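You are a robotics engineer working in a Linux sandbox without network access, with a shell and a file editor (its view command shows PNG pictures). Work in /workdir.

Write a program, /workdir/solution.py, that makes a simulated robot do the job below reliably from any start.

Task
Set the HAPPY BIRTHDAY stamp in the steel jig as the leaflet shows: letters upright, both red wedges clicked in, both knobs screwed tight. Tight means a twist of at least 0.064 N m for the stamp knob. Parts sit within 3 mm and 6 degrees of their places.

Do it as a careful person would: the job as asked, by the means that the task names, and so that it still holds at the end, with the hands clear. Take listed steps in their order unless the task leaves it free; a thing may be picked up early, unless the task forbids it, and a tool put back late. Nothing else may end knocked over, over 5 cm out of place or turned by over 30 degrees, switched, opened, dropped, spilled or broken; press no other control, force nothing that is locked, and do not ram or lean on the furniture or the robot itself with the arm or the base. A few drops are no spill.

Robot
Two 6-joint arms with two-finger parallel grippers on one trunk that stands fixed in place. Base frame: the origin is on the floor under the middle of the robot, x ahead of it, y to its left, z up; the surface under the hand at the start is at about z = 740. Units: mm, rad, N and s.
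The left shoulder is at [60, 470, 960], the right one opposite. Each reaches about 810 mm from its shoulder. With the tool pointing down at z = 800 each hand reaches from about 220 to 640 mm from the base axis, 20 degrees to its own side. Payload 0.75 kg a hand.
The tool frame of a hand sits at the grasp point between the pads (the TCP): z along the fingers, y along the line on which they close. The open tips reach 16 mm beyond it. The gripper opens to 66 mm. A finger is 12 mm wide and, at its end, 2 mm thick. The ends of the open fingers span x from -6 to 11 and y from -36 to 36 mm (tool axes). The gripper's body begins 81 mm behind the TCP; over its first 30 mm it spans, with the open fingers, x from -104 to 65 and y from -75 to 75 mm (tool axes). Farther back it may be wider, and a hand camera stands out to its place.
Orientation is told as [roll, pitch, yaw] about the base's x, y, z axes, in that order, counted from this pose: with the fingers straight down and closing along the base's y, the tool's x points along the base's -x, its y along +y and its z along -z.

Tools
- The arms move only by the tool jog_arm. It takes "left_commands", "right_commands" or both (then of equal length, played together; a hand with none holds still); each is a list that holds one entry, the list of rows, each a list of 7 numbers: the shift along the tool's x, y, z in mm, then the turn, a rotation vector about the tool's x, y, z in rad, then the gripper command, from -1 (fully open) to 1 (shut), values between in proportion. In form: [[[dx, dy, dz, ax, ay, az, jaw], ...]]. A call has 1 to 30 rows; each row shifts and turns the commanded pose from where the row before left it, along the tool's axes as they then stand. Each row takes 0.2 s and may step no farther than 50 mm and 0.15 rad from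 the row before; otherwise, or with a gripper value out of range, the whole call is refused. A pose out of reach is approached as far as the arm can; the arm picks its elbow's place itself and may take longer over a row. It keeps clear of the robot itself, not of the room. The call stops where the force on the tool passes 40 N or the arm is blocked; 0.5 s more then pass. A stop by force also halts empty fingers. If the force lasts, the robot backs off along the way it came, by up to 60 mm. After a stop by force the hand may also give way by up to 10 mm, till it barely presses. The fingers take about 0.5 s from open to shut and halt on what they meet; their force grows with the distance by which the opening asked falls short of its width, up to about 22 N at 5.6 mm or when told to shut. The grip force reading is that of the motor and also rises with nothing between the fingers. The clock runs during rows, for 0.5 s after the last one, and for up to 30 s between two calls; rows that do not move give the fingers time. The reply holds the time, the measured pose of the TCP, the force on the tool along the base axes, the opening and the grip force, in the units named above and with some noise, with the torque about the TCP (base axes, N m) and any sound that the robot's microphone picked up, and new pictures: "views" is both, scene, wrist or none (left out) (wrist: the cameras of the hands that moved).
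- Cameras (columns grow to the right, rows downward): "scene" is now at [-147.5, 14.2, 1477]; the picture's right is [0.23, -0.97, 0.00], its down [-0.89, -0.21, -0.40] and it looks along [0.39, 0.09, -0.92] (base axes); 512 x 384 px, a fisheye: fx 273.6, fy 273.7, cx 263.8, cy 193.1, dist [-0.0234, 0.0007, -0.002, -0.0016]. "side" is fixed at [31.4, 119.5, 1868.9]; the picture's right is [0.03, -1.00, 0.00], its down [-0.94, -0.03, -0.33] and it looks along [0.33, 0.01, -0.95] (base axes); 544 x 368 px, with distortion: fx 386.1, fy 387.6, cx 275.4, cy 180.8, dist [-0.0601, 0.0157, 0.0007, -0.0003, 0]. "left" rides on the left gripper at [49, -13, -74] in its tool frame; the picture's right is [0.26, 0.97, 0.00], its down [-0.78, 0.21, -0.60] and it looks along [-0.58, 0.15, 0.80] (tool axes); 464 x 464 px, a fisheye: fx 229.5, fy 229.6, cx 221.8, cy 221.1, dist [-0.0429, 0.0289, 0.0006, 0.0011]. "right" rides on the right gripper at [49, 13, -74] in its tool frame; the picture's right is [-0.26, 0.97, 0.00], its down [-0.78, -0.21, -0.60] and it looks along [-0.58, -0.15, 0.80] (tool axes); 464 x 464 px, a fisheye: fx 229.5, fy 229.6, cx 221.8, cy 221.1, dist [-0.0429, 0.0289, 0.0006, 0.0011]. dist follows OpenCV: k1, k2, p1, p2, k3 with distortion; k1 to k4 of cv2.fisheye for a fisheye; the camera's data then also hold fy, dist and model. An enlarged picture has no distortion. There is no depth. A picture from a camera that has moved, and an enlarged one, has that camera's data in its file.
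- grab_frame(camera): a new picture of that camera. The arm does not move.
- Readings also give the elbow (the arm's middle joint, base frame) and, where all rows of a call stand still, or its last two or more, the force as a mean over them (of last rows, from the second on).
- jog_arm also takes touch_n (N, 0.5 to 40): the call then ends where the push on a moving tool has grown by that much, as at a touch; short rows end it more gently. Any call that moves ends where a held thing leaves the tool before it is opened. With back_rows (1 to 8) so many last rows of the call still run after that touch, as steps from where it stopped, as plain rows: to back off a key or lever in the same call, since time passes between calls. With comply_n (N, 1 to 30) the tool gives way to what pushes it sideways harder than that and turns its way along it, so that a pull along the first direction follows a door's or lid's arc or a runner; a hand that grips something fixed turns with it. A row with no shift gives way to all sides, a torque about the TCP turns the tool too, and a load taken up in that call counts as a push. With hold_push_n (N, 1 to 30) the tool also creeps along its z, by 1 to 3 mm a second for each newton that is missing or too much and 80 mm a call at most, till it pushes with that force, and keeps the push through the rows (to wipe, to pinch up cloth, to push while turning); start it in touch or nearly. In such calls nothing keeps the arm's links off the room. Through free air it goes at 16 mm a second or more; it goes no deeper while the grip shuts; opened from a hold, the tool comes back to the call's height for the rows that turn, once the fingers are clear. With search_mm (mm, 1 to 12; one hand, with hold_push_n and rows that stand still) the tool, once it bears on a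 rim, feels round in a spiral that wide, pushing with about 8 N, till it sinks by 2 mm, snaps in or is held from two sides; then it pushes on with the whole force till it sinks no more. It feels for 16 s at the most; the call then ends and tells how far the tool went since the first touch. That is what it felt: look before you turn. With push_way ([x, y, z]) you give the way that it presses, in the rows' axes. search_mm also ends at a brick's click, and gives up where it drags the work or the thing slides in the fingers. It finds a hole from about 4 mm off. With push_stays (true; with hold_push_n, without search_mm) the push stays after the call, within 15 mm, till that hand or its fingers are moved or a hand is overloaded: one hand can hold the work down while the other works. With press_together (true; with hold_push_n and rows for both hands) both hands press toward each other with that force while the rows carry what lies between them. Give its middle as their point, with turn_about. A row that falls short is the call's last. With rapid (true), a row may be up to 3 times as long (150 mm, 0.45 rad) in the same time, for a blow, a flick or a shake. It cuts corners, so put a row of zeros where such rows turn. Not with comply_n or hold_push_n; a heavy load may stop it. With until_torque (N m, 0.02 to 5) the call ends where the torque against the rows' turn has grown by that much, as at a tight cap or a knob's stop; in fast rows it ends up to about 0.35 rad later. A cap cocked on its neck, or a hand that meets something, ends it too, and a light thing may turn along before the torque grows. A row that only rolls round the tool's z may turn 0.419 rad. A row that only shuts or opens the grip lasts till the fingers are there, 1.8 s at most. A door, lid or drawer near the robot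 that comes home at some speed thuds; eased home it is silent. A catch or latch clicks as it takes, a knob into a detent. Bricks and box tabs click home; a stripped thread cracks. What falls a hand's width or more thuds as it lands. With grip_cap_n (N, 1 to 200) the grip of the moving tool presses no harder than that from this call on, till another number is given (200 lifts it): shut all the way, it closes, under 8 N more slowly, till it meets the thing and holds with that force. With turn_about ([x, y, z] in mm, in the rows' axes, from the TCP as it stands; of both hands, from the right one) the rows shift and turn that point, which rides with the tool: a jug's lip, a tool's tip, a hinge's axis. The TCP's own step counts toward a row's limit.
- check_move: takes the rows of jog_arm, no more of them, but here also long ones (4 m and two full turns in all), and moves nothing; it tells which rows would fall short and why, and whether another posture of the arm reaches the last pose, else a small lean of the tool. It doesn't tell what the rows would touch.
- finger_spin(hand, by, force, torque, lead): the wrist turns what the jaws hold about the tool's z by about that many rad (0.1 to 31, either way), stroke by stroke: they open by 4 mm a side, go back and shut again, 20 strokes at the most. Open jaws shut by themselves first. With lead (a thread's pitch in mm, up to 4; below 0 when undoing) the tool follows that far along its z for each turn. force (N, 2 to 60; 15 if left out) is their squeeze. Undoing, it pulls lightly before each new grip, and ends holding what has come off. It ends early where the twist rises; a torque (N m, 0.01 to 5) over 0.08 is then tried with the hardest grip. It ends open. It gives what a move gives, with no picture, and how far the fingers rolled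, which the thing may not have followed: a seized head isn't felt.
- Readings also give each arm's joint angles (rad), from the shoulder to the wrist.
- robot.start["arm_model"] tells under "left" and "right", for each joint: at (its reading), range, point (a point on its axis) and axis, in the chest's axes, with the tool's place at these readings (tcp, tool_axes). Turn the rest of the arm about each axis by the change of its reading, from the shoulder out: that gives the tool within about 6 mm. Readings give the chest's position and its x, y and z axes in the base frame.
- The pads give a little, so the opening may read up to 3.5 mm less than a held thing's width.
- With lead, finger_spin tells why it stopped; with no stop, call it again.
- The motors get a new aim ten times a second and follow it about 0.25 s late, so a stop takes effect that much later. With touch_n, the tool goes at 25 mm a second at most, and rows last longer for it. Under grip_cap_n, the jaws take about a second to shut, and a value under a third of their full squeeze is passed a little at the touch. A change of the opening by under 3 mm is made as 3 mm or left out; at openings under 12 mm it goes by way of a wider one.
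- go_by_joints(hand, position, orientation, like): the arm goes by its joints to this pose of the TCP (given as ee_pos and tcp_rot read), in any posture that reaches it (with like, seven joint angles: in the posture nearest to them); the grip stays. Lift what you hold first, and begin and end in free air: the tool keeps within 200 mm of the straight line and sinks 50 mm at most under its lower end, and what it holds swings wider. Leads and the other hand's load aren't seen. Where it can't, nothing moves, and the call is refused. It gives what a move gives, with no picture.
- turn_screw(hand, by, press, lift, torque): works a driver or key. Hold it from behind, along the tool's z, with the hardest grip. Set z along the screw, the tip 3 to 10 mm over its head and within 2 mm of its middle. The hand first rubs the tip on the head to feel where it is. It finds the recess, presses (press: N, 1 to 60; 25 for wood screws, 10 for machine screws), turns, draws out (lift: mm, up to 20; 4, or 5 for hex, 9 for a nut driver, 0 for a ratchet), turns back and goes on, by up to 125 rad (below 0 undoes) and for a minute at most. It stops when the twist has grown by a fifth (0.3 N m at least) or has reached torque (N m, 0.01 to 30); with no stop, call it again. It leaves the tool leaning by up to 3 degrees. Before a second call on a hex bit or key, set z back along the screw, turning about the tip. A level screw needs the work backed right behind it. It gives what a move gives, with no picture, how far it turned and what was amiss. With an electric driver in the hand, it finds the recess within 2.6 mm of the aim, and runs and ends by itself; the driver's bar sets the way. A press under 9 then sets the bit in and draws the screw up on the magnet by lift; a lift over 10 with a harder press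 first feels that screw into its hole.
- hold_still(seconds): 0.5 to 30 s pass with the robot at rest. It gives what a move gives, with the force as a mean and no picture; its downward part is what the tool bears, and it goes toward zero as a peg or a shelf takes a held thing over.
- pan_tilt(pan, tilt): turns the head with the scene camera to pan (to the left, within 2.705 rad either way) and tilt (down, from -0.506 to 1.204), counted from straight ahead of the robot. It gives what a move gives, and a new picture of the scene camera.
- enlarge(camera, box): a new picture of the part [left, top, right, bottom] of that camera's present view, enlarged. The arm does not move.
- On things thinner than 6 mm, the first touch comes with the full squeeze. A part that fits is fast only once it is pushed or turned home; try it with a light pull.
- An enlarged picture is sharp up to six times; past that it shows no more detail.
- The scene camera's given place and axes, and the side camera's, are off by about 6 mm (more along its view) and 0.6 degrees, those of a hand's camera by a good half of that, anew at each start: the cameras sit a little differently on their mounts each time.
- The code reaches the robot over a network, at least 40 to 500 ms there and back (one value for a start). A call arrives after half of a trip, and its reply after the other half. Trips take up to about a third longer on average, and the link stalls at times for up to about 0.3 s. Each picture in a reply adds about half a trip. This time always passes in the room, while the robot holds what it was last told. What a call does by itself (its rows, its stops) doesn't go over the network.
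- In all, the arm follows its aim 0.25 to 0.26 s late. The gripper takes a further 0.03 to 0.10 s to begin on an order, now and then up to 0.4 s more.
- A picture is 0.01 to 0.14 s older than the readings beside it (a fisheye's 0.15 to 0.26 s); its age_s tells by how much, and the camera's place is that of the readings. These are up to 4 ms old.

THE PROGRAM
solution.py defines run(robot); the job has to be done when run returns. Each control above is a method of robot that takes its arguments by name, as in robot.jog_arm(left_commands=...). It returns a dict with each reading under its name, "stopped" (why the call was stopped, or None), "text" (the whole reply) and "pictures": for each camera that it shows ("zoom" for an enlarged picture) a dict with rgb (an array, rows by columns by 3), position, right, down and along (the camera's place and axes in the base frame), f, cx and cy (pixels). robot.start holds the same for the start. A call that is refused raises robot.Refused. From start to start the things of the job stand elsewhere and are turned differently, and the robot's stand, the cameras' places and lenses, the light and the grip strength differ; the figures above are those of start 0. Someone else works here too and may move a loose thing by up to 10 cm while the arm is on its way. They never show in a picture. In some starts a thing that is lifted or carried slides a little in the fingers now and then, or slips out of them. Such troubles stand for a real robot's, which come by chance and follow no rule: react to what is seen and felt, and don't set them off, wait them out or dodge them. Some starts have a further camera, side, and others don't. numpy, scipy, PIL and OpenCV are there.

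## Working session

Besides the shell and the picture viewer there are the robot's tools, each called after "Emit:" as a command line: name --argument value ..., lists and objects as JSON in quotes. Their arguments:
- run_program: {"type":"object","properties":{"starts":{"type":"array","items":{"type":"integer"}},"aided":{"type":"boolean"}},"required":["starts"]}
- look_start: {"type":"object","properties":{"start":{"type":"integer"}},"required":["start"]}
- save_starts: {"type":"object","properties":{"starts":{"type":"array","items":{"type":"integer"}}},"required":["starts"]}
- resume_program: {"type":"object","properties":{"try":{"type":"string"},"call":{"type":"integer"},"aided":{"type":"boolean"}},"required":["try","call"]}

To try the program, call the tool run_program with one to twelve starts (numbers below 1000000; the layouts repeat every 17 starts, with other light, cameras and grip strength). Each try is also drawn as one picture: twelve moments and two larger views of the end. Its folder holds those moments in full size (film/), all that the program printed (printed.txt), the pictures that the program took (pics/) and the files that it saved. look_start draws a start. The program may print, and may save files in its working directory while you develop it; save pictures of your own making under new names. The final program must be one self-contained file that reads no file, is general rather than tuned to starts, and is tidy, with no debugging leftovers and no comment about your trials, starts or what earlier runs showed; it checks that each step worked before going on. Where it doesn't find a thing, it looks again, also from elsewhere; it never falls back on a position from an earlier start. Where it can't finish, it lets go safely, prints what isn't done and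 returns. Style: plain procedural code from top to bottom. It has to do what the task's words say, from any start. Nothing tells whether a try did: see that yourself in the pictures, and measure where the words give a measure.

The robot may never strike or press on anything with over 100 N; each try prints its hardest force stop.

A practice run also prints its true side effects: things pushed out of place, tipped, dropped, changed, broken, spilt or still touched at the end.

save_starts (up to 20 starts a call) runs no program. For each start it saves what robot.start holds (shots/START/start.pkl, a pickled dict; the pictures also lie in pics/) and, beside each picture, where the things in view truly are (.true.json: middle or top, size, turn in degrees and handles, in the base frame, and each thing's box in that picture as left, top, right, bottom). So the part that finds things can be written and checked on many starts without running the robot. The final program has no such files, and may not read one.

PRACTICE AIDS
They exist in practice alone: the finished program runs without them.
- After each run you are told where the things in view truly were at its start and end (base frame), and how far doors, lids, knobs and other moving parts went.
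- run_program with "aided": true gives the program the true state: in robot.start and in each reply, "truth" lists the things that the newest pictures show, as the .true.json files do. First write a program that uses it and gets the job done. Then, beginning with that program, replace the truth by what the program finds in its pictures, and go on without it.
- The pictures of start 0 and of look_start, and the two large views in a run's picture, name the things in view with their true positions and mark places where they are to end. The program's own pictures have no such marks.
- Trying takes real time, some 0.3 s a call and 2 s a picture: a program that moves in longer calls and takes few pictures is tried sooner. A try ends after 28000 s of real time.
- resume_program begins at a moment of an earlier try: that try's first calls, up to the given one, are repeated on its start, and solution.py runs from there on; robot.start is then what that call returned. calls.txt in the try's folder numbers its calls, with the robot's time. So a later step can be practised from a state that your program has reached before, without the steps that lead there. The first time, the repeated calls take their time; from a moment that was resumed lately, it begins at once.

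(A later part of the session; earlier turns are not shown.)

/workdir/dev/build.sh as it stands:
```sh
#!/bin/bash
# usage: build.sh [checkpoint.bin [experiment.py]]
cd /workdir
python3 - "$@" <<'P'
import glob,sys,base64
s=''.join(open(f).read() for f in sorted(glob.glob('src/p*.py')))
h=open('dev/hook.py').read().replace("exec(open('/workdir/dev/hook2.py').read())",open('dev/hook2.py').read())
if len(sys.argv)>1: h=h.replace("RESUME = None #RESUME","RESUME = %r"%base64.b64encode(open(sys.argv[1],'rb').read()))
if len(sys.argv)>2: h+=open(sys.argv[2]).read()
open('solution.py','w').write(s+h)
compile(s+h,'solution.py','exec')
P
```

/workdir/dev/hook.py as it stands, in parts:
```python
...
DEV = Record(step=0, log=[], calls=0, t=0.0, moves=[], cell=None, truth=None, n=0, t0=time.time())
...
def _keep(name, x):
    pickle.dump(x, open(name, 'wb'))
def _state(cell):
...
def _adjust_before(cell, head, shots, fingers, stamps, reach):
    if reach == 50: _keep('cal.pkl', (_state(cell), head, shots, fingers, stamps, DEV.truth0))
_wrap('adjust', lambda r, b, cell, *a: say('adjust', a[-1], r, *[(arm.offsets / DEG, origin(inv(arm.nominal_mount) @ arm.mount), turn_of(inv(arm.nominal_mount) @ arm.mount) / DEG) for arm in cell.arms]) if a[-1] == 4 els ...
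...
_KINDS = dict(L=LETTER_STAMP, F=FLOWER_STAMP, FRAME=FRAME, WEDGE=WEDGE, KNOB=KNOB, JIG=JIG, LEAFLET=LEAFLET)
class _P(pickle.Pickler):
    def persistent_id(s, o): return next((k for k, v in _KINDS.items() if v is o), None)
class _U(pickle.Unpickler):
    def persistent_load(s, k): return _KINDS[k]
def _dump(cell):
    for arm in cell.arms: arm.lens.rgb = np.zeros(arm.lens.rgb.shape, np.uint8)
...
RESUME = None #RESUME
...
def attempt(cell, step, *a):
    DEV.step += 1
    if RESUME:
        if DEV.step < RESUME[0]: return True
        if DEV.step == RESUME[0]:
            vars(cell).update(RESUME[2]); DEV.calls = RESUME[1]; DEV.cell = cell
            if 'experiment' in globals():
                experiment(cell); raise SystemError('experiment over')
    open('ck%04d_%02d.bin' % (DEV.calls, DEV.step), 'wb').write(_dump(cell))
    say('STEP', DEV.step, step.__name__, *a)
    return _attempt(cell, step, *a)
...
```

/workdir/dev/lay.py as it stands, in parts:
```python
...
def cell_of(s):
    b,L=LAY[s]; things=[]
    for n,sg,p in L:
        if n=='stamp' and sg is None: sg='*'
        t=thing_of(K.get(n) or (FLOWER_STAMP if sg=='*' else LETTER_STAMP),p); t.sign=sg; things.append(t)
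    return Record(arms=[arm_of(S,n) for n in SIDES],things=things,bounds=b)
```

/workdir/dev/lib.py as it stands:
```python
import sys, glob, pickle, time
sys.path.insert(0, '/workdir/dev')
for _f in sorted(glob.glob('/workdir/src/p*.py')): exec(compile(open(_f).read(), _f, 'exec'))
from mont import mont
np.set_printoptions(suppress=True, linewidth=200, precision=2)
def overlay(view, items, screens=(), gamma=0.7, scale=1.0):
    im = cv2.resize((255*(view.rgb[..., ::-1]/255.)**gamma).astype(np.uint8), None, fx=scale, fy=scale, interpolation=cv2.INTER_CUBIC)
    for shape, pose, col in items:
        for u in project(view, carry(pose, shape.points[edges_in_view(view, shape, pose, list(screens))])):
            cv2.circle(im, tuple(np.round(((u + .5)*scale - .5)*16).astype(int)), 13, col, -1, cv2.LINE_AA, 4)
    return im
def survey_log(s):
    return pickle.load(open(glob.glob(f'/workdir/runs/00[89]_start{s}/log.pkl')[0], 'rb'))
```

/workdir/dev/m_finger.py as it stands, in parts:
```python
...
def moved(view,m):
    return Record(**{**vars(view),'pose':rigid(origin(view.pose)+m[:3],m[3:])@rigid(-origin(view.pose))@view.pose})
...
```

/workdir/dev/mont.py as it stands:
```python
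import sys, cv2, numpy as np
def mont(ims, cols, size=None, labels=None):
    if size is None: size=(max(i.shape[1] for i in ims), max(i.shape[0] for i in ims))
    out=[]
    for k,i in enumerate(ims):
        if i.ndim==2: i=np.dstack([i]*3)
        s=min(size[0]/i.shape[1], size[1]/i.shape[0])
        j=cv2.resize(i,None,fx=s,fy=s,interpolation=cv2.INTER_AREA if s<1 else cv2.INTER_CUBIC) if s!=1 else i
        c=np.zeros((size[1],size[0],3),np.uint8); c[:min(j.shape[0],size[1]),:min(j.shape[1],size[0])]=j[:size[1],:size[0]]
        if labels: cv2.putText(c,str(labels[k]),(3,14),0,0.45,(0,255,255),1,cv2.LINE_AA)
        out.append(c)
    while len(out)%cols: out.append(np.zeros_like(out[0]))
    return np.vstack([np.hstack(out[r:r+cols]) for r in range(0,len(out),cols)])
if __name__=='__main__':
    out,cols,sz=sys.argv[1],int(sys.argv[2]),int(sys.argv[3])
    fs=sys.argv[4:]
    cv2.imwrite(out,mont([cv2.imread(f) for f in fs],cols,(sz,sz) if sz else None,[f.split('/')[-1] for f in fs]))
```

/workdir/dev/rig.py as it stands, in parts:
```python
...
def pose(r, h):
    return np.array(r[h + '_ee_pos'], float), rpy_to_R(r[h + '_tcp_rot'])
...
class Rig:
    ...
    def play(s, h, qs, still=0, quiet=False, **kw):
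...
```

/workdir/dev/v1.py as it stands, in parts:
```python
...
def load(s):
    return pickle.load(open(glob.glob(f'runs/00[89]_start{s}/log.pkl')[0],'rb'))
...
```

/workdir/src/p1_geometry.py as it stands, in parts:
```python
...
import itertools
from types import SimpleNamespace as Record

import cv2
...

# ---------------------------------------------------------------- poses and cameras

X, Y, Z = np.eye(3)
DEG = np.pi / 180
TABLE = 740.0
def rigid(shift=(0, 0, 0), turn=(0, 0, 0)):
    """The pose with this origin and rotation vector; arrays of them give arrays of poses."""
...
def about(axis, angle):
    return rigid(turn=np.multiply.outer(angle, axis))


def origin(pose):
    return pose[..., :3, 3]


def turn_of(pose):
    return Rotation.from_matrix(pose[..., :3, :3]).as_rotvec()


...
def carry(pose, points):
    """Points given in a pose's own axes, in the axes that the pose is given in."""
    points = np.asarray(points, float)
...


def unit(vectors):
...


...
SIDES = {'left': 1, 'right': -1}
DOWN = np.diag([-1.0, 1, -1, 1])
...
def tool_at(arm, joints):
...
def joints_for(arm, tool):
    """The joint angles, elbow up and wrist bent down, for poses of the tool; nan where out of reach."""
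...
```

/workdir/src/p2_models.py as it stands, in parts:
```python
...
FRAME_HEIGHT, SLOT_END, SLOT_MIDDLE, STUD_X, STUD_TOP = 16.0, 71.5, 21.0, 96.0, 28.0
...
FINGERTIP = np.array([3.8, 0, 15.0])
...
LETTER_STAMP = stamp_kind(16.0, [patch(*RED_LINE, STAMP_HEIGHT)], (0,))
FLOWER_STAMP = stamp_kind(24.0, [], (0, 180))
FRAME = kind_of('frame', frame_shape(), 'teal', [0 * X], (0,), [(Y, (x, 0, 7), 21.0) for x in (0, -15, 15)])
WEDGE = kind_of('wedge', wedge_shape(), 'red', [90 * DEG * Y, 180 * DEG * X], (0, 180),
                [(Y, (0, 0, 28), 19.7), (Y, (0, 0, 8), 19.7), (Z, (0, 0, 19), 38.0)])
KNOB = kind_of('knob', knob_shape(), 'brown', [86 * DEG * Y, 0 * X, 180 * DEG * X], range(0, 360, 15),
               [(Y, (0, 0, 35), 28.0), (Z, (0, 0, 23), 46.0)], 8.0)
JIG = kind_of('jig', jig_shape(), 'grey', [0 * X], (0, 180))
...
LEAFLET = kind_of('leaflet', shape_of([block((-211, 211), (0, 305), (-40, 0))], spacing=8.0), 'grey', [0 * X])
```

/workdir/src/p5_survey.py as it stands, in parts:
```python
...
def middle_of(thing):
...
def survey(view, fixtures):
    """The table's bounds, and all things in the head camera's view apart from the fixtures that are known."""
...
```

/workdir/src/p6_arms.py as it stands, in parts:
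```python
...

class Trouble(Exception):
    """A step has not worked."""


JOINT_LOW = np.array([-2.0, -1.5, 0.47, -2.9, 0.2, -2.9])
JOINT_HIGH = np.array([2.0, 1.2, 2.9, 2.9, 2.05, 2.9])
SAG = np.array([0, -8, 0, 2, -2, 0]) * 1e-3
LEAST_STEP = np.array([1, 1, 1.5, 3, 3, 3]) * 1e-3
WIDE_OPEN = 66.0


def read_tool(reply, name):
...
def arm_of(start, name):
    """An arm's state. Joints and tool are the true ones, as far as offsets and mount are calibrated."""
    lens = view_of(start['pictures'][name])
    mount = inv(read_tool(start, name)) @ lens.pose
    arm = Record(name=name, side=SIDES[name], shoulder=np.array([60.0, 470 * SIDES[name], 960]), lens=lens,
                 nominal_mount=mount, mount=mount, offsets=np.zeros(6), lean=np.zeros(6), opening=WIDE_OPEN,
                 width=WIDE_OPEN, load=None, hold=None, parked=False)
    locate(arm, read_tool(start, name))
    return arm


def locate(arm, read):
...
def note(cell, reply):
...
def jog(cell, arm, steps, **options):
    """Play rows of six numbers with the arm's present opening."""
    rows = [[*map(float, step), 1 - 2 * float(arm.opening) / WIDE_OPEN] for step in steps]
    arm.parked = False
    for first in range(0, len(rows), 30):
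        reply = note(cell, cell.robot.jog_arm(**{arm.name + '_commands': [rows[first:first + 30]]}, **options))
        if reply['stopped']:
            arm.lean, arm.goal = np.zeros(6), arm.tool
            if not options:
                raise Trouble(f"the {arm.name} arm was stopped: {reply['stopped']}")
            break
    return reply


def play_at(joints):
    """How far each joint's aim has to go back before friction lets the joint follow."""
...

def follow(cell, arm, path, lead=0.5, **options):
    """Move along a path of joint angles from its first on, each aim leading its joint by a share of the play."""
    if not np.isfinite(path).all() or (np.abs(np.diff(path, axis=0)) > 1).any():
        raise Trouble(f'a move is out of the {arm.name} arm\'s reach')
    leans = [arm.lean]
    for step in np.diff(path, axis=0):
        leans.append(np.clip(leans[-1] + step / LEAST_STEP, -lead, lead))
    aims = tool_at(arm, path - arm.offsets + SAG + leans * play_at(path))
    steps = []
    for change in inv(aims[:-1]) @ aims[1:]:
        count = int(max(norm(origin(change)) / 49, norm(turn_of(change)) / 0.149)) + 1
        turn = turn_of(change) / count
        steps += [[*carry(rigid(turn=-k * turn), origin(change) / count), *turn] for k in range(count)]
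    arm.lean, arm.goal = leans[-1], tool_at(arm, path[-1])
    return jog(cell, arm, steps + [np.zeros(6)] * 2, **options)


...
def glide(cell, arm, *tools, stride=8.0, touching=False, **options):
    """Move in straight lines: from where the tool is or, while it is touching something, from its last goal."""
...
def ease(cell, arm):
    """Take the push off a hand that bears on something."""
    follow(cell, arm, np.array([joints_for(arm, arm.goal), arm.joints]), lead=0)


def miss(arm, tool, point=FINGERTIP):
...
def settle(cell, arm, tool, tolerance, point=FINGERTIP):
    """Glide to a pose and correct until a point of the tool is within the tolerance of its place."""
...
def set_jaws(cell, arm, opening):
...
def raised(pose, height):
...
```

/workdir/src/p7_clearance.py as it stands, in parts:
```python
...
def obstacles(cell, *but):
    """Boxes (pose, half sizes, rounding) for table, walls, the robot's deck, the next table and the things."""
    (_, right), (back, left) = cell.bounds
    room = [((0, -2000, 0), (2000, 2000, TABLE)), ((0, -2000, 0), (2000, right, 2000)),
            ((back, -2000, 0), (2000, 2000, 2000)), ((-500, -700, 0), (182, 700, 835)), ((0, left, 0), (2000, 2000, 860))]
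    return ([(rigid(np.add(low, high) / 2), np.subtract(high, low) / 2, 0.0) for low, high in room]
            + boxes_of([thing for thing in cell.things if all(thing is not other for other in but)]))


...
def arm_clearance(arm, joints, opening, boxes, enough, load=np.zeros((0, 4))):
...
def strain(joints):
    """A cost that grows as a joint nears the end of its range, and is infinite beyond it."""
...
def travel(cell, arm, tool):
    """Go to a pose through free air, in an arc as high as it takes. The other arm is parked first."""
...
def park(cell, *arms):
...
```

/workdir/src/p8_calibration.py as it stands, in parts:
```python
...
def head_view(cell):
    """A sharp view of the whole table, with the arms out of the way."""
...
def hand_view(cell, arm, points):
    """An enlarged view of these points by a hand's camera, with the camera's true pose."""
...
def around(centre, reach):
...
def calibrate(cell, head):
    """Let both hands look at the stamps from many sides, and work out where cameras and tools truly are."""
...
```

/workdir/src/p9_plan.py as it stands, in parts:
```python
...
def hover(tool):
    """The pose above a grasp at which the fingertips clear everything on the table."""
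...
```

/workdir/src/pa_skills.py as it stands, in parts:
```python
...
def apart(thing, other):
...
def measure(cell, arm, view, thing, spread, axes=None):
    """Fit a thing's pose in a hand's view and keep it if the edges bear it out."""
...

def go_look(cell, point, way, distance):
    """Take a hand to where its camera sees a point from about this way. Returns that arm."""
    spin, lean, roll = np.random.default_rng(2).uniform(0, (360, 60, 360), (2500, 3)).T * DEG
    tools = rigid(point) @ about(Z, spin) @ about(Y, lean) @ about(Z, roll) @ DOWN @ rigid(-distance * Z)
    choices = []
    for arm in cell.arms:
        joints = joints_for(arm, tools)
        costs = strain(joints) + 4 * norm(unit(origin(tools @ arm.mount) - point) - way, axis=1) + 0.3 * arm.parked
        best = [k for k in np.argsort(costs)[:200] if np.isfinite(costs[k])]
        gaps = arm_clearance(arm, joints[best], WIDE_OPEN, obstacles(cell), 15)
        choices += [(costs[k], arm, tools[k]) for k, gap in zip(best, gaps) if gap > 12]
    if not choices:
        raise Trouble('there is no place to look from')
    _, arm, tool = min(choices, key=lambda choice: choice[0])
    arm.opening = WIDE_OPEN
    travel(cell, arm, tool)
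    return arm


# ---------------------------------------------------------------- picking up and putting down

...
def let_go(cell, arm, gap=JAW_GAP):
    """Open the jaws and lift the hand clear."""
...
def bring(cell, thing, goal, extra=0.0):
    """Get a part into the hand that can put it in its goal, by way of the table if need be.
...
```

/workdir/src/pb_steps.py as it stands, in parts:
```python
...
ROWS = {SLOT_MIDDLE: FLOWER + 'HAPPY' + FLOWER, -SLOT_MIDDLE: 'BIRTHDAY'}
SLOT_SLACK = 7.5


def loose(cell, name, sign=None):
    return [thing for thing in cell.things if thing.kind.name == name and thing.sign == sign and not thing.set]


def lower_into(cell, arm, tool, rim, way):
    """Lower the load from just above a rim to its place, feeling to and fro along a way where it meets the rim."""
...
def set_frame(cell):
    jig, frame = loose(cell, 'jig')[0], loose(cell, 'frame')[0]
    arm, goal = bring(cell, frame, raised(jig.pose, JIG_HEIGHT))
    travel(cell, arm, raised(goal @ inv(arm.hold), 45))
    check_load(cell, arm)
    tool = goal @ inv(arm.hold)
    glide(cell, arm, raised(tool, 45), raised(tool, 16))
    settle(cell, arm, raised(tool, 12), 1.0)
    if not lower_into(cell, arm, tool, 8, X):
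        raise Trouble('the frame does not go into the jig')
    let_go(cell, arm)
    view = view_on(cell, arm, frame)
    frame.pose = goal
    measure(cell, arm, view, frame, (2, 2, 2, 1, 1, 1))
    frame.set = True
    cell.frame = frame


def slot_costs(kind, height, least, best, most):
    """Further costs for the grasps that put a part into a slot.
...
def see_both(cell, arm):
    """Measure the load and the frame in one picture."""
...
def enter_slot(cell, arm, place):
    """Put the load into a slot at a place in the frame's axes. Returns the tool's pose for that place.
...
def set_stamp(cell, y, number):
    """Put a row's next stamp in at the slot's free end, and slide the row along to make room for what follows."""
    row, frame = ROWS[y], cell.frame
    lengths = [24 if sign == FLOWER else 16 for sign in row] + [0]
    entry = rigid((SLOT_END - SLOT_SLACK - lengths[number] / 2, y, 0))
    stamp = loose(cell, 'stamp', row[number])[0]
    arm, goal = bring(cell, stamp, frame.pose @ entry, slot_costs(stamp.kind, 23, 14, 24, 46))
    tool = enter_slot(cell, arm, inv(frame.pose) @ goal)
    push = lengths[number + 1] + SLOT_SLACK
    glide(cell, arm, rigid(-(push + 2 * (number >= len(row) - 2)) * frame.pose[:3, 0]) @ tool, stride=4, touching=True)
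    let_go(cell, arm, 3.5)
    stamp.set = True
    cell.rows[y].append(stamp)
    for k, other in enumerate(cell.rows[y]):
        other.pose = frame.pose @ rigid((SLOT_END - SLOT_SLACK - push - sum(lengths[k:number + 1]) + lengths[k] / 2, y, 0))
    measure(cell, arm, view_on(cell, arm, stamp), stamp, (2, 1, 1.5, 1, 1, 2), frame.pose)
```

```bash
cd /workdir && cat runs/019_start0/printed.txt | cut -c1-260 | head -44
```

```text
[266 578s] at 1.033 M 0.073 [ 0.24  0.38 -0.09] [3.2, 4.6, -5.1] 26.4
[269 582s] at 1.068 M 0.083 [ 0.09  0.33 -0.5 ] [-1.7, -1.2, -6.3] 26.4
[272 585s] at 1.115 M 0.023 [0.1  0.38 0.02] [9.5, 8.4, -2.3] 26.4
[275 589s] at 1.150 M 0.097 [-0.04  0.33 -0.6 ] [-1.0, -0.5, -5.1] 26.4
[278 592s] at 1.189 M 0.083 [-0.    0.39 -1.2 ] [-1.1, -0.5, -5.2] 26.4
[281 596s] at 1.239 M 0.073 [-0.22  0.18 -1.57] [-0.9, -0.7, -3.9] 26.4
[284 599s] at 1.270 M 0.117 [-0.17  0.14 -1.89] [5.0, 4.0, -3.6] 26.4
[287 603s] at 1.305 M 0.110 [-0.15  0.06 -2.08] [0.9, 0.8, -3.4] 26.4
[290 606s] at 1.347 M 0.127 [-0.35  0.11 -2.38] [0.7, -0.7, -3.4] 26.4
[293 610s] at 1.392 M 0.157 [-0.36  0.07 -2.58] [0.3, 0.0, -3.1] 26.4
[296 613s] at 1.423 M 0.167 [-0.42  0.08 -2.78] [0.9, 0.9, -4.0] 26.4
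[299 617s] at 1.465 M 0.147 [-0.42 -0.13 -3.18] [-4.6, -4.0, -4.4] 26.4
[302 620s] at 1.510 M 0.120 [-0.47 -0.14 -2.97] [5.4, 4.2, -0.4] 26.4
[305 624s] at 1.545 M 0.200 [-0.55 -0.15 -3.18] [-4.8, -3.3, -2.0] 26.4
[308 627s] at 1.582 M 0.220 [-0.66 -0.13 -3.37] [-5.8, -4.1, -3.1] 26.4
[311 631s] at 1.627 M 0.133 [-0.7  -0.11 -3.26] [5.9, 5.1, -0.9] 26.4
[314 634s] at 1.662 M 0.203 [-0.81 -0.01 -3.67] [-4.2, -4.2, -3.1] 26.4
[317 638s] at 1.699 M 0.280 [-0.9   0.03 -3.96] [-4.9, -3.8, -3.3] 26.4
[320 641s] at 1.731 M 0.330 [-1.31  0.27 -4.15] [-5.9, -5.6, -1.6] 26.4
[323 645s] at 1.772 M 0.387 [-1.54  0.72 -4.04] [-2.9, -4.4, -1.2] 26.7
[326 648s] at 1.816 M 0.367 [-1.69  0.97 -4.12] [-2.8, -5.0, -1.2] 26.7
[329 652s] at 1.855 M 0.337 [-1.83  0.9  -4.33] [-4.1, -4.2, -1.7] 26.7
[332 655s] at 1.899 M 0.303 [-1.85  0.87 -4.31] [-3.7, -3.9, -1.6] 26.7
[335 659s] at 1.938 M 0.290 [-1.82  0.72 -4.2 ] [-4.9, -3.8, -2.2] 26.7
[338 662s] at 1.984 M 0.250 [-1.88  0.56 -4.41] [-3.5, -4.3, -2.6] 26.7
[341 666s] at 2.025 M 0.217 [-1.91 -0.09 -5.31] [-8.5, -8.1, -2.5] 26.7
[344 670s] at 2.062 M 0.197 [-1.87 -0.63 -5.21] [0.7, 1.2, 0.5] 26.7
[347 673s] at 2.100 M 0.327 [-1.61 -0.86 -5.71] [-9.6, -8.3, -2.5] 26.7
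[350 676s] at 2.139 M 0.317 [-1.68 -1.28 -4.81] [-2.6, -1.7, -0.4] 26.7
[353 680s] at 2.171 M 0.410 [-1.61 -1.63 -4.92] [-2.9, -3.4, -1.5] 26.7
[356 684s] at 2.171 M 0.137 [-1.81 -1.73 -5.22] [-10.3, -9.0, -2.5] 26.7
[359 687s] at 2.156 M -0.070 [-1.66 -1.74 -4.73] [4.4, 5.0, 1.9] 26.7
[362 690s] at 2.140 M -0.097 [-1.6  -2.03 -6.03] [-12.8, -8.9, -3.3] 26.7
[365 694s] at 2.109 M -0.093 [-1.61 -2.37 -5.55] [3.3, 4.0, 1.8] 26.7
[368 697s] at 2.082 M -0.107 [-1.59 -2.65 -6.46] [-12.8, -10.6, -2.5] 26.7
[371 701s] at 2.062 M -0.147 [-1.41 -2.6  -6.14] [4.8, 4.8, 1.0] 26.7
[374 704s] at 2.037 M -0.120 [-1.32 -2.68 -6.44] [-9.4, -7.1, -3.0] 26.7
[377 708s] at 2.016 M -0.163 [-1.27 -2.76 -6.24] [2.3, 2.0, 0.6] 26.7
[380 712s] at 1.990 M -0.127 [-1.24 -2.63 -6.94] [-14.1, -9.4, -2.7] 26.7
[383 715s] at 1.953 M -0.130 [-1.21 -2.65 -6.77] [0.8, 1.6, 2.0] 26.7
Traceback (most recent call last):
  File "solution.py", line 1539, in run
    _run(_Spy(robot))
    ~~~~^^^^^^^^^^^^^
```

```bash
cd /workdir && cat > dev/t_stiff.py <<'P'
exec(open('dev/lib.py').read())
S=pickle.load(open('shots/0/start.pkl','rb'))
arms={n:arm_of(S,n) for n in SIDES}
def jac(a,q):
    T=tool_at(a,q); Ts=tool_at(a,q+1e-5*np.eye(6))
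    return np.c_[(origin(Ts)-origin(T))/1e-5/1000, turn_of(Ts@inv(T))/1e-5].T
for run in sys.argv[1:]:
  L=pickle.load(open(run+'/log.pkl','rb'))
  for n,a in arms.items():
    A=[];B=[];prev=None
    for c,name,kw,r in L:
        if prev is not None and name=='jog_arm' and n+'_commands' in kw and len(kw)==1 and not r['stopped']:
            rows=np.array(kw[n+'_commands'][0]); T=np.eye(4)
            for row in rows: T=T@rigid(row[:3],row[3:6])
            R0,R1=read_tool(prev,n),read_tool(r,n)
            if 0.5<norm(origin(T))<80 and norm(turn_of(T))<0.15 and not released:
                q0,q1=joints_for(a,R0),joints_for(a,R1)
                d=joints_for(a,R0@T)-q1
                w=lambda x,q: jac(a,q).T@np.r_[x[n+'_ft_force'],x[n+'_moment']]
                if np.isfinite(d).all(): A.append(d); B.append(w(r,q1)-w(prev,q0))
        released=prev is not None and r[n+'_width']-prev[n+'_width']>3 and prev[n+'_width']<30
        prev=r
    A,B=np.array(A),np.array(B)
    if len(A)>5:
        K=-(A*B).sum(0)/(A*A).sum(0); K2=-(B*B).sum(0)/(A*B).sum(0)
        print(run,n,len(A),'K',K,'K2',K2,'rms d',A.std(0)*1e3,'res',(B+K*A).std(0))
P
python3 dev/t_stiff.py runs/013_start0 runs/017_start0 runs/016_start0
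```

```text
runs/013_start0 left 26 K [ 88.61  91.69 269.39  14.53 101.67   5.99] K2 [ 581.59  258.87  697.44  197.19 1130.74   42.09] rms d [ 2.61 16.62  8.24  4.03  5.65  4.91] res [0.55 2.14 2.8  0.21 1.81 0.07]
runs/013_start0 right 77 K [126.79  41.16 254.65   1.71 -87.38  -1.5 ] K2 [  401.82   234.97   797.66   847.04 -1285.28   -24.06] rms d [ 3.   23.18  8.5   5.27  7.91  6.58] res [0.56 2.07 3.15 0.2  2.56 0.04]
runs/017_start0 right 51 K [  61.84   -8.74  394.29   25.46 -153.79    8.88] K2 [  430.    -732.71   760.71   170.53 -1215.07    20.07] rms d [ 2.99 21.6   8.35  3.07  7.18  4.43] res [0.45 1.93 3.19 0.19 2.76 0.04]
runs/016_start0 right 35 K [ 115.57  -11.33  400.66    2.61 -162.65    0.68] K2 [  264.4   -346.37   930.84   455.79 -2052.61   149.  ] rms d [ 2.67 23.45  7.79  3.57  5.76  4.44] res [0.36 1.51 3.7  0.13 3.2  0.04]
```

```bash
cd /workdir && python3 - <<'P'
s=open('src/p1_geometry.py').read()
s=s.replace("from types import SimpleNamespace as Record\n","")
s=s.replace('''

# ---------------------------------------------------------------- poses and cameras
''','''

class Record:
    """A bundle of named values."""

    def __init__(self, **values):
        vars(self).update(values)


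class Trouble(Exception):
    """A step has not worked."""


# ---------------------------------------------------------------- poses and cameras
''')
open('src/p1_geometry.py','w').write(s)

s=open('src/p6_arms.py').read()
s=s.replace('''class Trouble(Exception):
    """A step has not worked."""


''','')
s=s.replace("WIDE_OPEN = 66.0\n","STIFFNESS = np.array([43, 265, 227, 10, 37, 10]) * 1e3\nWIDE_OPEN = 66.0\n")
s=s.replace("lean=np.zeros(6), opening=WIDE_OPEN,\n                 width=WIDE_OPEN, load=None, hold=None, parked=False)\n    locate(arm, read_tool(start, name))\n",
"lean=np.zeros(6), push=0.0,\n                 opening=WIDE_OPEN, width=WIDE_OPEN, load=None, hold=None, parked=False)\n    locate(arm, read_tool(start, name))\n    arm.goal = arm.tool\n")
s=s.replace("arm.lean, arm.goal = np.zeros(6), arm.tool","arm.lean, arm.push, arm.goal = -SAG / play_at(arm.joints), 0.0, arm.tool")
s=s.replace('''def follow(cell, arm, path, lead=0.5, **options):
    """Move along a path of joint angles from its first on, each aim leading its joint by a share of the play."""
''','''def give_at(arm, joints):
    """How far each joint's aim has to go on for the fingertips to push down with one newton."""
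    nudged = carry(tool_at(arm, joints[:, None] + 1e-4 * np.eye(6)), FINGERTIP)
    return (carry(tool_at(arm, joints), FINGERTIP)[:, 2:] - nudged[..., 2]) / 1e-4 / STIFFNESS


def follow(cell, arm, path, lead=0.5, push=0.0, **options):
    """Move along a path of joint angles from its first on, and come to push down by so many newtons on the way.

    Each aim leads its joint by a share of the play, in the direction in which the joint goes.
    """
''')
s=s.replace('''    aims = tool_at(arm, path - arm.offsets + SAG + leans * play_at(path))
''','''    pushes = arm.push + np.clip(push - arm.push, *np.outer((-3, 3), np.arange(len(path))))[:, None]
    aims = tool_at(arm, path - arm.offsets + SAG + leans * play_at(path) + pushes * give_at(arm, path))
''')
s=s.replace("arm.lean, arm.goal = leans[-1], tool_at(arm, path[-1])","arm.lean, arm.push, arm.goal = leans[-1], pushes[-1, 0], tool_at(arm, path[-1])")
s=s.replace('''    follow(cell, arm, np.array([joints_for(arm, arm.goal), arm.joints]), lead=0)
''','''    follow(cell, arm, np.linspace(joints_for(arm, arm.goal), arm.joints, 2 + int(arm.push / 3)), lead=0)
''')
open('src/p6_arms.py','w').write(s)

s=open('src/p7_clearance.py').read()
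s=s.replace("if all(thing is not other for other in but)]))","if thing not in but]))")
open('src/p7_clearance.py','w').write(s)

s=open('src/pa_skills.py').read()
a=s.index("def go_look("); b=s.index("# ---------------------------------------------------------------- picking up")
s=s[:a]+'''def slants():
    """Many turns of a hand that points more or less down."""
    spin, lean, roll = np.random.default_rng(2).uniform(0, (360, 60, 360), (2500, 3)).T * DEG
    return about(Z, spin) @ about(Y, lean) @ about(Z, roll) @ DOWN


def go_to_best(cell, tools, costs, opening, room):
    """Take a hand to the cheapest of these poses that it can reach with room to spare. Returns its arm and the pose."""
    choices = []
    for arm in cell.arms:
        joints = joints_for(arm, tools)
        totals = costs + strain(joints) + 0.3 * arm.parked
        best = [k for k in np.argsort(totals)[:300] if np.isfinite(totals[k])]
        gaps = arm_clearance(arm, joints[best], opening, obstacles(cell), room + 1)
        choices += [(totals[k], arm, tools[k]) for k, gap in zip(best, gaps) if gap > room]
    if not choices:
        raise Trouble('no hand can get to a place')
    _, arm, tool = min(choices, key=lambda choice: choice[0])
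    arm.opening = opening
    travel(cell, arm, tool)
    return arm, tool


def go_look(cell, point, way, distance):
    """Take a hand to where its camera sees a point from about this way. Returns that arm."""
    tools = rigid(point) @ slants() @ rigid(-distance * Z)
    sights = unit(carry(tools, (49, 0, -74)) - point)
    return go_to_best(cell, tools, 4 * norm(sights - unit(way), axis=1), WIDE_OPEN, 12)[0]


'''+s[b:]
open('src/pa_skills.py','w').write(s)

s=open('src/pb_steps.py').read()
s=s.replace("    stamp = loose(cell, 'stamp', row[number])[0]\n","    stamp = find(cell, 'stamp', row[number])\n")
s=s.replace('''def loose(cell, name, sign=None):
    return [thing for thing in cell.things if thing.kind.name == name and thing.sign == sign and not thing.set]


''','')
s=s.replace("loose(cell, 'jig')[0], loose(cell, 'frame')[0]","find(cell, 'jig'), find(cell, 'frame')")
s+='''

def see_in_frame(cell, arm, thing, spread):
    """Measure a thing and the frame in one picture. Returns the thing's pose in the frame's axes."""
    view = hand_view(cell, arm, around(middle_of(thing), 48))
    if not measure(cell, arm, view, cell.frame, (1.5, 1.5, 1.5, 0.5, 0.5, 0.4)):
        raise Trouble('the frame is not seen in the jig')
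    if not measure(cell, arm, view, thing, spread, cell.frame.pose):
        raise Trouble(f'the {thing.kind.name} is not seen in its place')
    return inv(cell.frame.pose) @ thing.pose


def insert_wedge(cell, y):
    wedge, goal = find(cell, 'wedge'), cell.frame.pose @ rigid((SLOT_END - SLOT_SLACK, y, 0))
    arm, goal = bring(cell, wedge, goal, slot_costs(WEDGE, 28, 20, 45, 60))
    enter_slot(cell, arm, inv(cell.frame.pose) @ goal)
    let_go(cell, arm, 3.5)
    say('WEDGE', see_in_frame(cell, arm, wedge, (2, 1, 3, 1, 3, 2))[:3])
    wedge.set = True
    cell.wedges[y] = wedge


def press_wedge(cell, y):
    wedge = cell.wedges[y]
    tools = rigid(carry(wedge.pose, 68 * Z)) @ slants() @ rigid(-FINGERTIP)
    arm, tool = go_to_best(cell, tools, 6 * np.arccos(-tools[:, 2, 2]), WIDE_OPEN, 12)
    see_in_frame(cell, arm, wedge, (2, 1, 3, 1, 3, 2))
    tool = rigid(carry(wedge.pose, 39.5 * Z) - carry(tool, FINGERTIP)) @ tool
    set_jaws(cell, arm, 0.0)
    glide(cell, arm, raised(tool, 25), raised(tool, 10))
    settle(cell, arm, raised(tool, 4), 1.5)
    glide(cell, arm, raised(tool, -1))
    for force in (6, 12, 18, 24, 30):
        reply = follow(cell, arm, np.tile(joints_for(arm, arm.goal), (4, 1)), push=force)
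        say('PRESS', force, miss(arm, tool), reply[arm.name + '_ft_force'], turn_of(tool @ inv(arm.tool)) / DEG)
        if 'click' in reply['text']:
            break
    ease(cell, arm)
    glide(cell, arm, raised(tool, 30), touching=True)
    set_jaws(cell, arm, WIDE_OPEN)
    say('WEDGE', see_in_frame(cell, arm, wedge, (2, 1, 3, 1, 3, 2))[:3])


def mount_knob(cell, x):
    """Stand a knob on a stud."""
    knob, place = find(cell, 'knob'), rigid((x, 0, 0))
    arm, goal = bring(cell, knob, raised(cell.frame.pose @ place, THREAD_TOP), np.where(KNOB.widths == 28, 0, np.inf) * [[1], [1]])
    place = inv(cell.frame.pose) @ raised(goal, -THREAD_TOP)

    def tool_for(height, shift=0j):
        return cell.frame.pose @ rigid((shift.real, shift.imag, height)) @ place @ inv(arm.hold)

    def is_on():
        return miss(arm, tool_for(STUD_TOP - 2.5), origin(arm.hold))[2] > 0

    travel(cell, arm, tool_for(55))
    for _ in range(4):
        for height in (8, 3):
            see_both(cell, arm)
            settle(cell, arm, tool_for(STUD_TOP + height), 1.2, origin(arm.hold))
        glide(cell, arm, tool_for(THREAD_TOP - 2), stride=2.5)
        for radius in (1.2, 2.2):
            if not is_on():
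                circle = [*radius * np.exp(2j * np.pi * np.arange(9) / 8), 0j]
                glide(cell, arm, *[tool_for(THREAD_TOP - 2, shift) for shift in circle], touching=True)
        if is_on():
            break
        glide(cell, arm, tool_for(STUD_TOP + 12), touching=True)
    else:
        raise Trouble('the knob does not go onto its stud')
    let_go(cell, arm)
    say('KNOB', see_in_frame(cell, arm, knob, (1, 1, 2, 2, 2, 0.1))[:3])
    knob.set = True
    cell.knobs[x] = knob


def stroke_at(cell, knob, stud):
    """The arm that can best turn a knob on a stud, and its tool's poses along a clockwise stroke, in the stud's axes."""
    choices, boxes = [], obstacles(cell, knob)
    for arm, lean in itertools.product(cell.arms, range(-40, 41, 5)):
        grasps = about(Z, -STROKE_STEP * np.arange(130)) @ rigid(33 * Z, lean * DEG * Y) @ DOWN @ rigid(-FINGERTIP)
        low, high = (joints_for(arm, raised(stud, height) @ grasps) for height in (FRAME_HEIGHT, THREAD_TOP + 28))
        fine = (strain(low) < 0.65) & (strain(high) < 0.95)
        fine[fine] = arm_clearance(arm, low[fine], 44, boxes, 6) > 5
        runs, count = ndimage.label(fine[:-1] & fine[1:] & (np.abs(np.diff(low, axis=0)).max(1) < 0.3))
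        for steps in (np.flatnonzero(runs == run + 1) for run in range(count)):
            spare = max(len(steps) - 30, 0) // 2
            steps = steps[spare:spare + 30]
            if len(steps) > 7:
                choices.append((abs(lean) / 12 + 20 / (len(steps) - 3) + strain(low[steps]).max(), arm, grasps[steps]))
    if not choices:
        raise Trouble('no hand can turn the knob')
    return min(choices, key=lambda choice: choice[0])[1:]


def tighten_knob(cell, x):
    """Turn a knob stroke by stroke till it is down and its twist stops the hand."""
    knob, frame = cell.knobs[x], cell.frame
    arm, stroke = stroke_at(cell, knob, frame.pose @ rigid(x * X))
    say('STROKE', arm.name, len(stroke), np.arccos(-stroke[0, 2, 2]) / DEG)
    arm.opening = WIDE_OPEN
    travel(cell, arm, frame.pose @ rigid((x, 0, THREAD_TOP + 28)) @ stroke[0])
    turned, stopped = 0.0, False
    while turned < 12 * 2 * np.pi:
        height = see_in_frame(cell, arm, knob, (1, 1, 2, 1.5, 1.5, 0.1))[2, 3]
        say('  height %.2f turned %.1f' % (height, turned), stopped, 'frame', origin(frame.pose), turn_of(frame.pose @ about(Z, np.pi / 2)) / DEG)
        if stopped and height < FRAME_HEIGHT + 2.5:
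            return glide(cell, arm, hover(arm.goal))
        tools = frame.pose @ rigid((x, 0, height)) @ stroke
        path = joints_for(arm, raised(tools, -np.arange(len(tools)) * STROKE_STEP * PITCH / (2 * np.pi)))
        arm.opening = 44
        settle(cell, arm, tools[0], 1.5)
        set_jaws(cell, arm, 0.0)
        if not 23 < arm.width < 31:
            raise Trouble('the fingers have not got the knob')
        reply = follow(cell, arm, path[:-3], push=4, until_torque=0.1)
        stopped = 'torque' in (reply['stopped'] or '')
        at = norm(path - arm.joints, axis=1).argmin()
        if stopped:
            reply = follow(cell, arm, np.vstack([arm.joints, path[at + 1:at + 4]]), push=4)
            say('  final', at, reply[arm.name + '_moment'])
            at = norm(path - arm.joints, axis=1).argmin()
        say('  turned', at, miss(arm, arm.goal), reply[arm.name + '_moment'], reply[arm.name + '_ft_force'])
        turned += at * STROKE_STEP
        ease(cell, arm)
        set_jaws(cell, arm, 44)
        follow(cell, arm, np.vstack([joints_for(arm, arm.goal), path[at::-1]]))
    raise Trouble('the knob does not get tight')
'''
s=s.replace("SLOT_SLACK = 7.5\n","SLOT_SLACK = 7.5\nTHREAD_TOP, PITCH, STROKE_STEP = 23.0, 1.0, 0.1\n")
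open('src/pb_steps.py','w').write(s)
P
cat > src/pab_search.py <<'E'


# ---------------------------------------------------------------- finding parts again

def loose(cell, name, sign=None):
    return [thing for thing in cell.things if thing.kind.name == name and thing.sign == sign and not thing.set]


def look_again(cell):
    """Survey the table anew, keeping what is known of the things that have not moved."""
    fixtures = [thing for thing in cell.things if thing.set or thing.kind in (JIG, LEAFLET)]
    cell.bounds, found = survey(head_view(cell), fixtures)
    for thing, old in itertools.product(found, cell.things):
        if old.kind.name == thing.kind.name and apart(old, thing) < 8 and not old.set:
            thing.troubles = old.troubles
    cell.things = fixtures + found


def find(cell, name, sign=None):
    parts = loose(cell, name, sign)
    if not parts:
        raise Trouble(f'no {name} {sign or ""} is found')
    return min(parts, key=lambda thing: thing.troubles)
E
cat > src/pz_main.py <<'E'


# ---------------------------------------------------------------- the job

def prepare(cell):
    note(cell, cell.robot.pan_tilt(pan=0.0, tilt=0.87))
    head = head_view(cell)
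    cell.bounds, cell.things = survey(head, [])
    calibrate(cell, head)
    cell.bounds, cell.things = survey(head_view(cell), [])


def free_hands(cell):
    for arm in cell.arms:
        if arm.load and arm.width > 10:
            raise SystemError('holding')
        elif arm.opening < WIDE_OPEN:
            let_go(cell, arm)


def attempt(cell, step, *arguments):
    for tries in range(5):
        try:
            if tries:
                free_hands(cell)
                look_again(cell)
            step(cell, *arguments)
            return True
        except (Trouble, cell.robot.Refused) as trouble:
            say('TROUBLE', trouble)
    raise SystemError('gave up')


def run(robot):
    cell = Record(robot=robot, arms=[arm_of(robot.start, name) for name in SIDES], things=[], head_error=np.eye(4),
                  bounds=((200, -640), (900, 700)), frame=None, rows={y: [] for y in ROWS}, wedges={}, knobs={})
    steps = [(prepare,), (set_frame,)] + [(set_stamp, y, k) for y, row in ROWS.items() for k in range(len(row))]
    steps += [(step, y) for y in ROWS for step in (insert_wedge, press_wedge)]
    steps += [(step, x) for x in (-STUD_X, STUD_X) for step in (mount_knob, tighten_knob)]
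    for step in steps:
        attempt(cell, *step)
    park(cell, *cell.arms)
E
mv src/pab_search.py src/pb_search.py; mv src/pb_steps.py src/pc_steps.py
python3 - <<'P'
s=open('/workdir/dev/hook.py').read()
s=s.replace('''class _P(pickle.Pickler):
    def persistent_id(s, o): return next((k for k, v in _KINDS.items() if v is o), None)
class _U(pickle.Unpickler):
    def persistent_load(s, k): return _KINDS[k]
''','''_KINDS['Record'] = Record
class _P(pickle.Pickler):
    def persistent_id(s, o): return next((k for k, v in _KINDS.items() if v is o), None)
    def reducer_override(s, o): return (Record, (), vars(o)) if isinstance(o, Record) else NotImplemented
class _U(pickle.Unpickler):
    def persistent_load(s, k): return _KINDS[k]
    def find_class(s, m, n): return Record if n == 'SimpleNamespace' else super().find_class(m, n)
''')
s=s.replace("    pickle.dump(x, open(name, 'wb'))","    with open(name, 'wb') as f: _P(f).dump(x)")
s=s.replace("vars(cell).update(RESUME[2]); DEV.calls = RESUME[1]; DEV.cell = cell","vars(cell).update(RESUME[2]); DEV.calls = RESUME[1]; DEV.cell = cell\n            for arm in cell.arms: vars(arm).setdefault('push', 0.0)")
s=s.replace("    if reach == 50: _keep('cal.pkl'","    if reach == 50: _keep('cal.pkl'")
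open('/workdir/dev/hook.py','w').write(s)
s=open('/workdir/dev/lib.py').read()
s+='''import io, zlib
def say(*a): print(*a)
_KINDS = dict(L=LETTER_STAMP, F=FLOWER_STAMP, FRAME=FRAME, WEDGE=WEDGE, KNOB=KNOB, JIG=JIG, LEAFLET=LEAFLET, Record=Record)
class _U(pickle.Unpickler):
    def persistent_load(s, k): return _KINDS[k]
    def find_class(s, m, n): return Record if n == 'SimpleNamespace' else super().find_class(m, n)
def load(f):
    b = open(f, 'rb').read()
    return _U(io.BytesIO(zlib.decompress(b) if f.endswith('.bin') else b)).load()
def cell_at(f): return Record(**load(f)[2])
'''
open('/workdir/dev/lib.py','w').write(s)
P
ls src; cat > dev/t_stroke.py <<'E'
exec(open('dev/lay.py').read())
for s in range(17,34):
    cell=cell_of(s); jig=loose(cell,'jig')[0]; frame=loose(cell,'frame')[0]; frame.pose=raised(jig.pose,8)
    cell.things=[t for t in cell.things if t.kind.name in('jig','frame','leaflet') or t.sign in ('K','L','E')]
    out=[]
    for x in (-96,96):
        t=time.time()
        try:
            arm,st=stroke_at(cell,None,frame.pose@rigid(x*X)); out.append((arm.name,len(st),round(np.arccos(-st[0,2,2])/DEG),round(time.time()-t,1)))
        except Trouble as e: out.append(e)
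    print(s,origin(jig.pose)[:2].round(),out)
E
python3 dev/t_stroke.py; dev/build.sh runs/013_start0/ck0272_09.bin
```

```text
p1_geometry.py
p2_models.py
p3_fit.py
p4_letters.py
p5_survey.py
p6_arms.py
p7_clearance.py
p8_calibration.py
p9_plan.py
pa_skills.py
pb_search.py
pc_steps.py
pz_main.py/workdir/dev/t_stroke.py:9: RuntimeWarning: invalid value encountered in arccos
  arm,st=stroke_at(cell,None,frame.pose@rigid(x*X)); out.append((arm.name,len(st),round(np.arccos(-st[0,2,2])/DEG),round(time.time()-t,1)))
Traceback (most recent call last):
  File "/workdir/dev/t_stroke.py", line 9, in <module>
    arm,st=stroke_at(cell,None,frame.pose@rigid(x*X)); out.append((arm.name,len(st),round(np.arccos(-st[0,2,2])/DEG),round(time.time()-t,1)))
                                                                                    ~~~~~^^^^^^^^^^^^^^^^^^^^^^^^^^^
ValueError: cannot convert float NaN to integer
```

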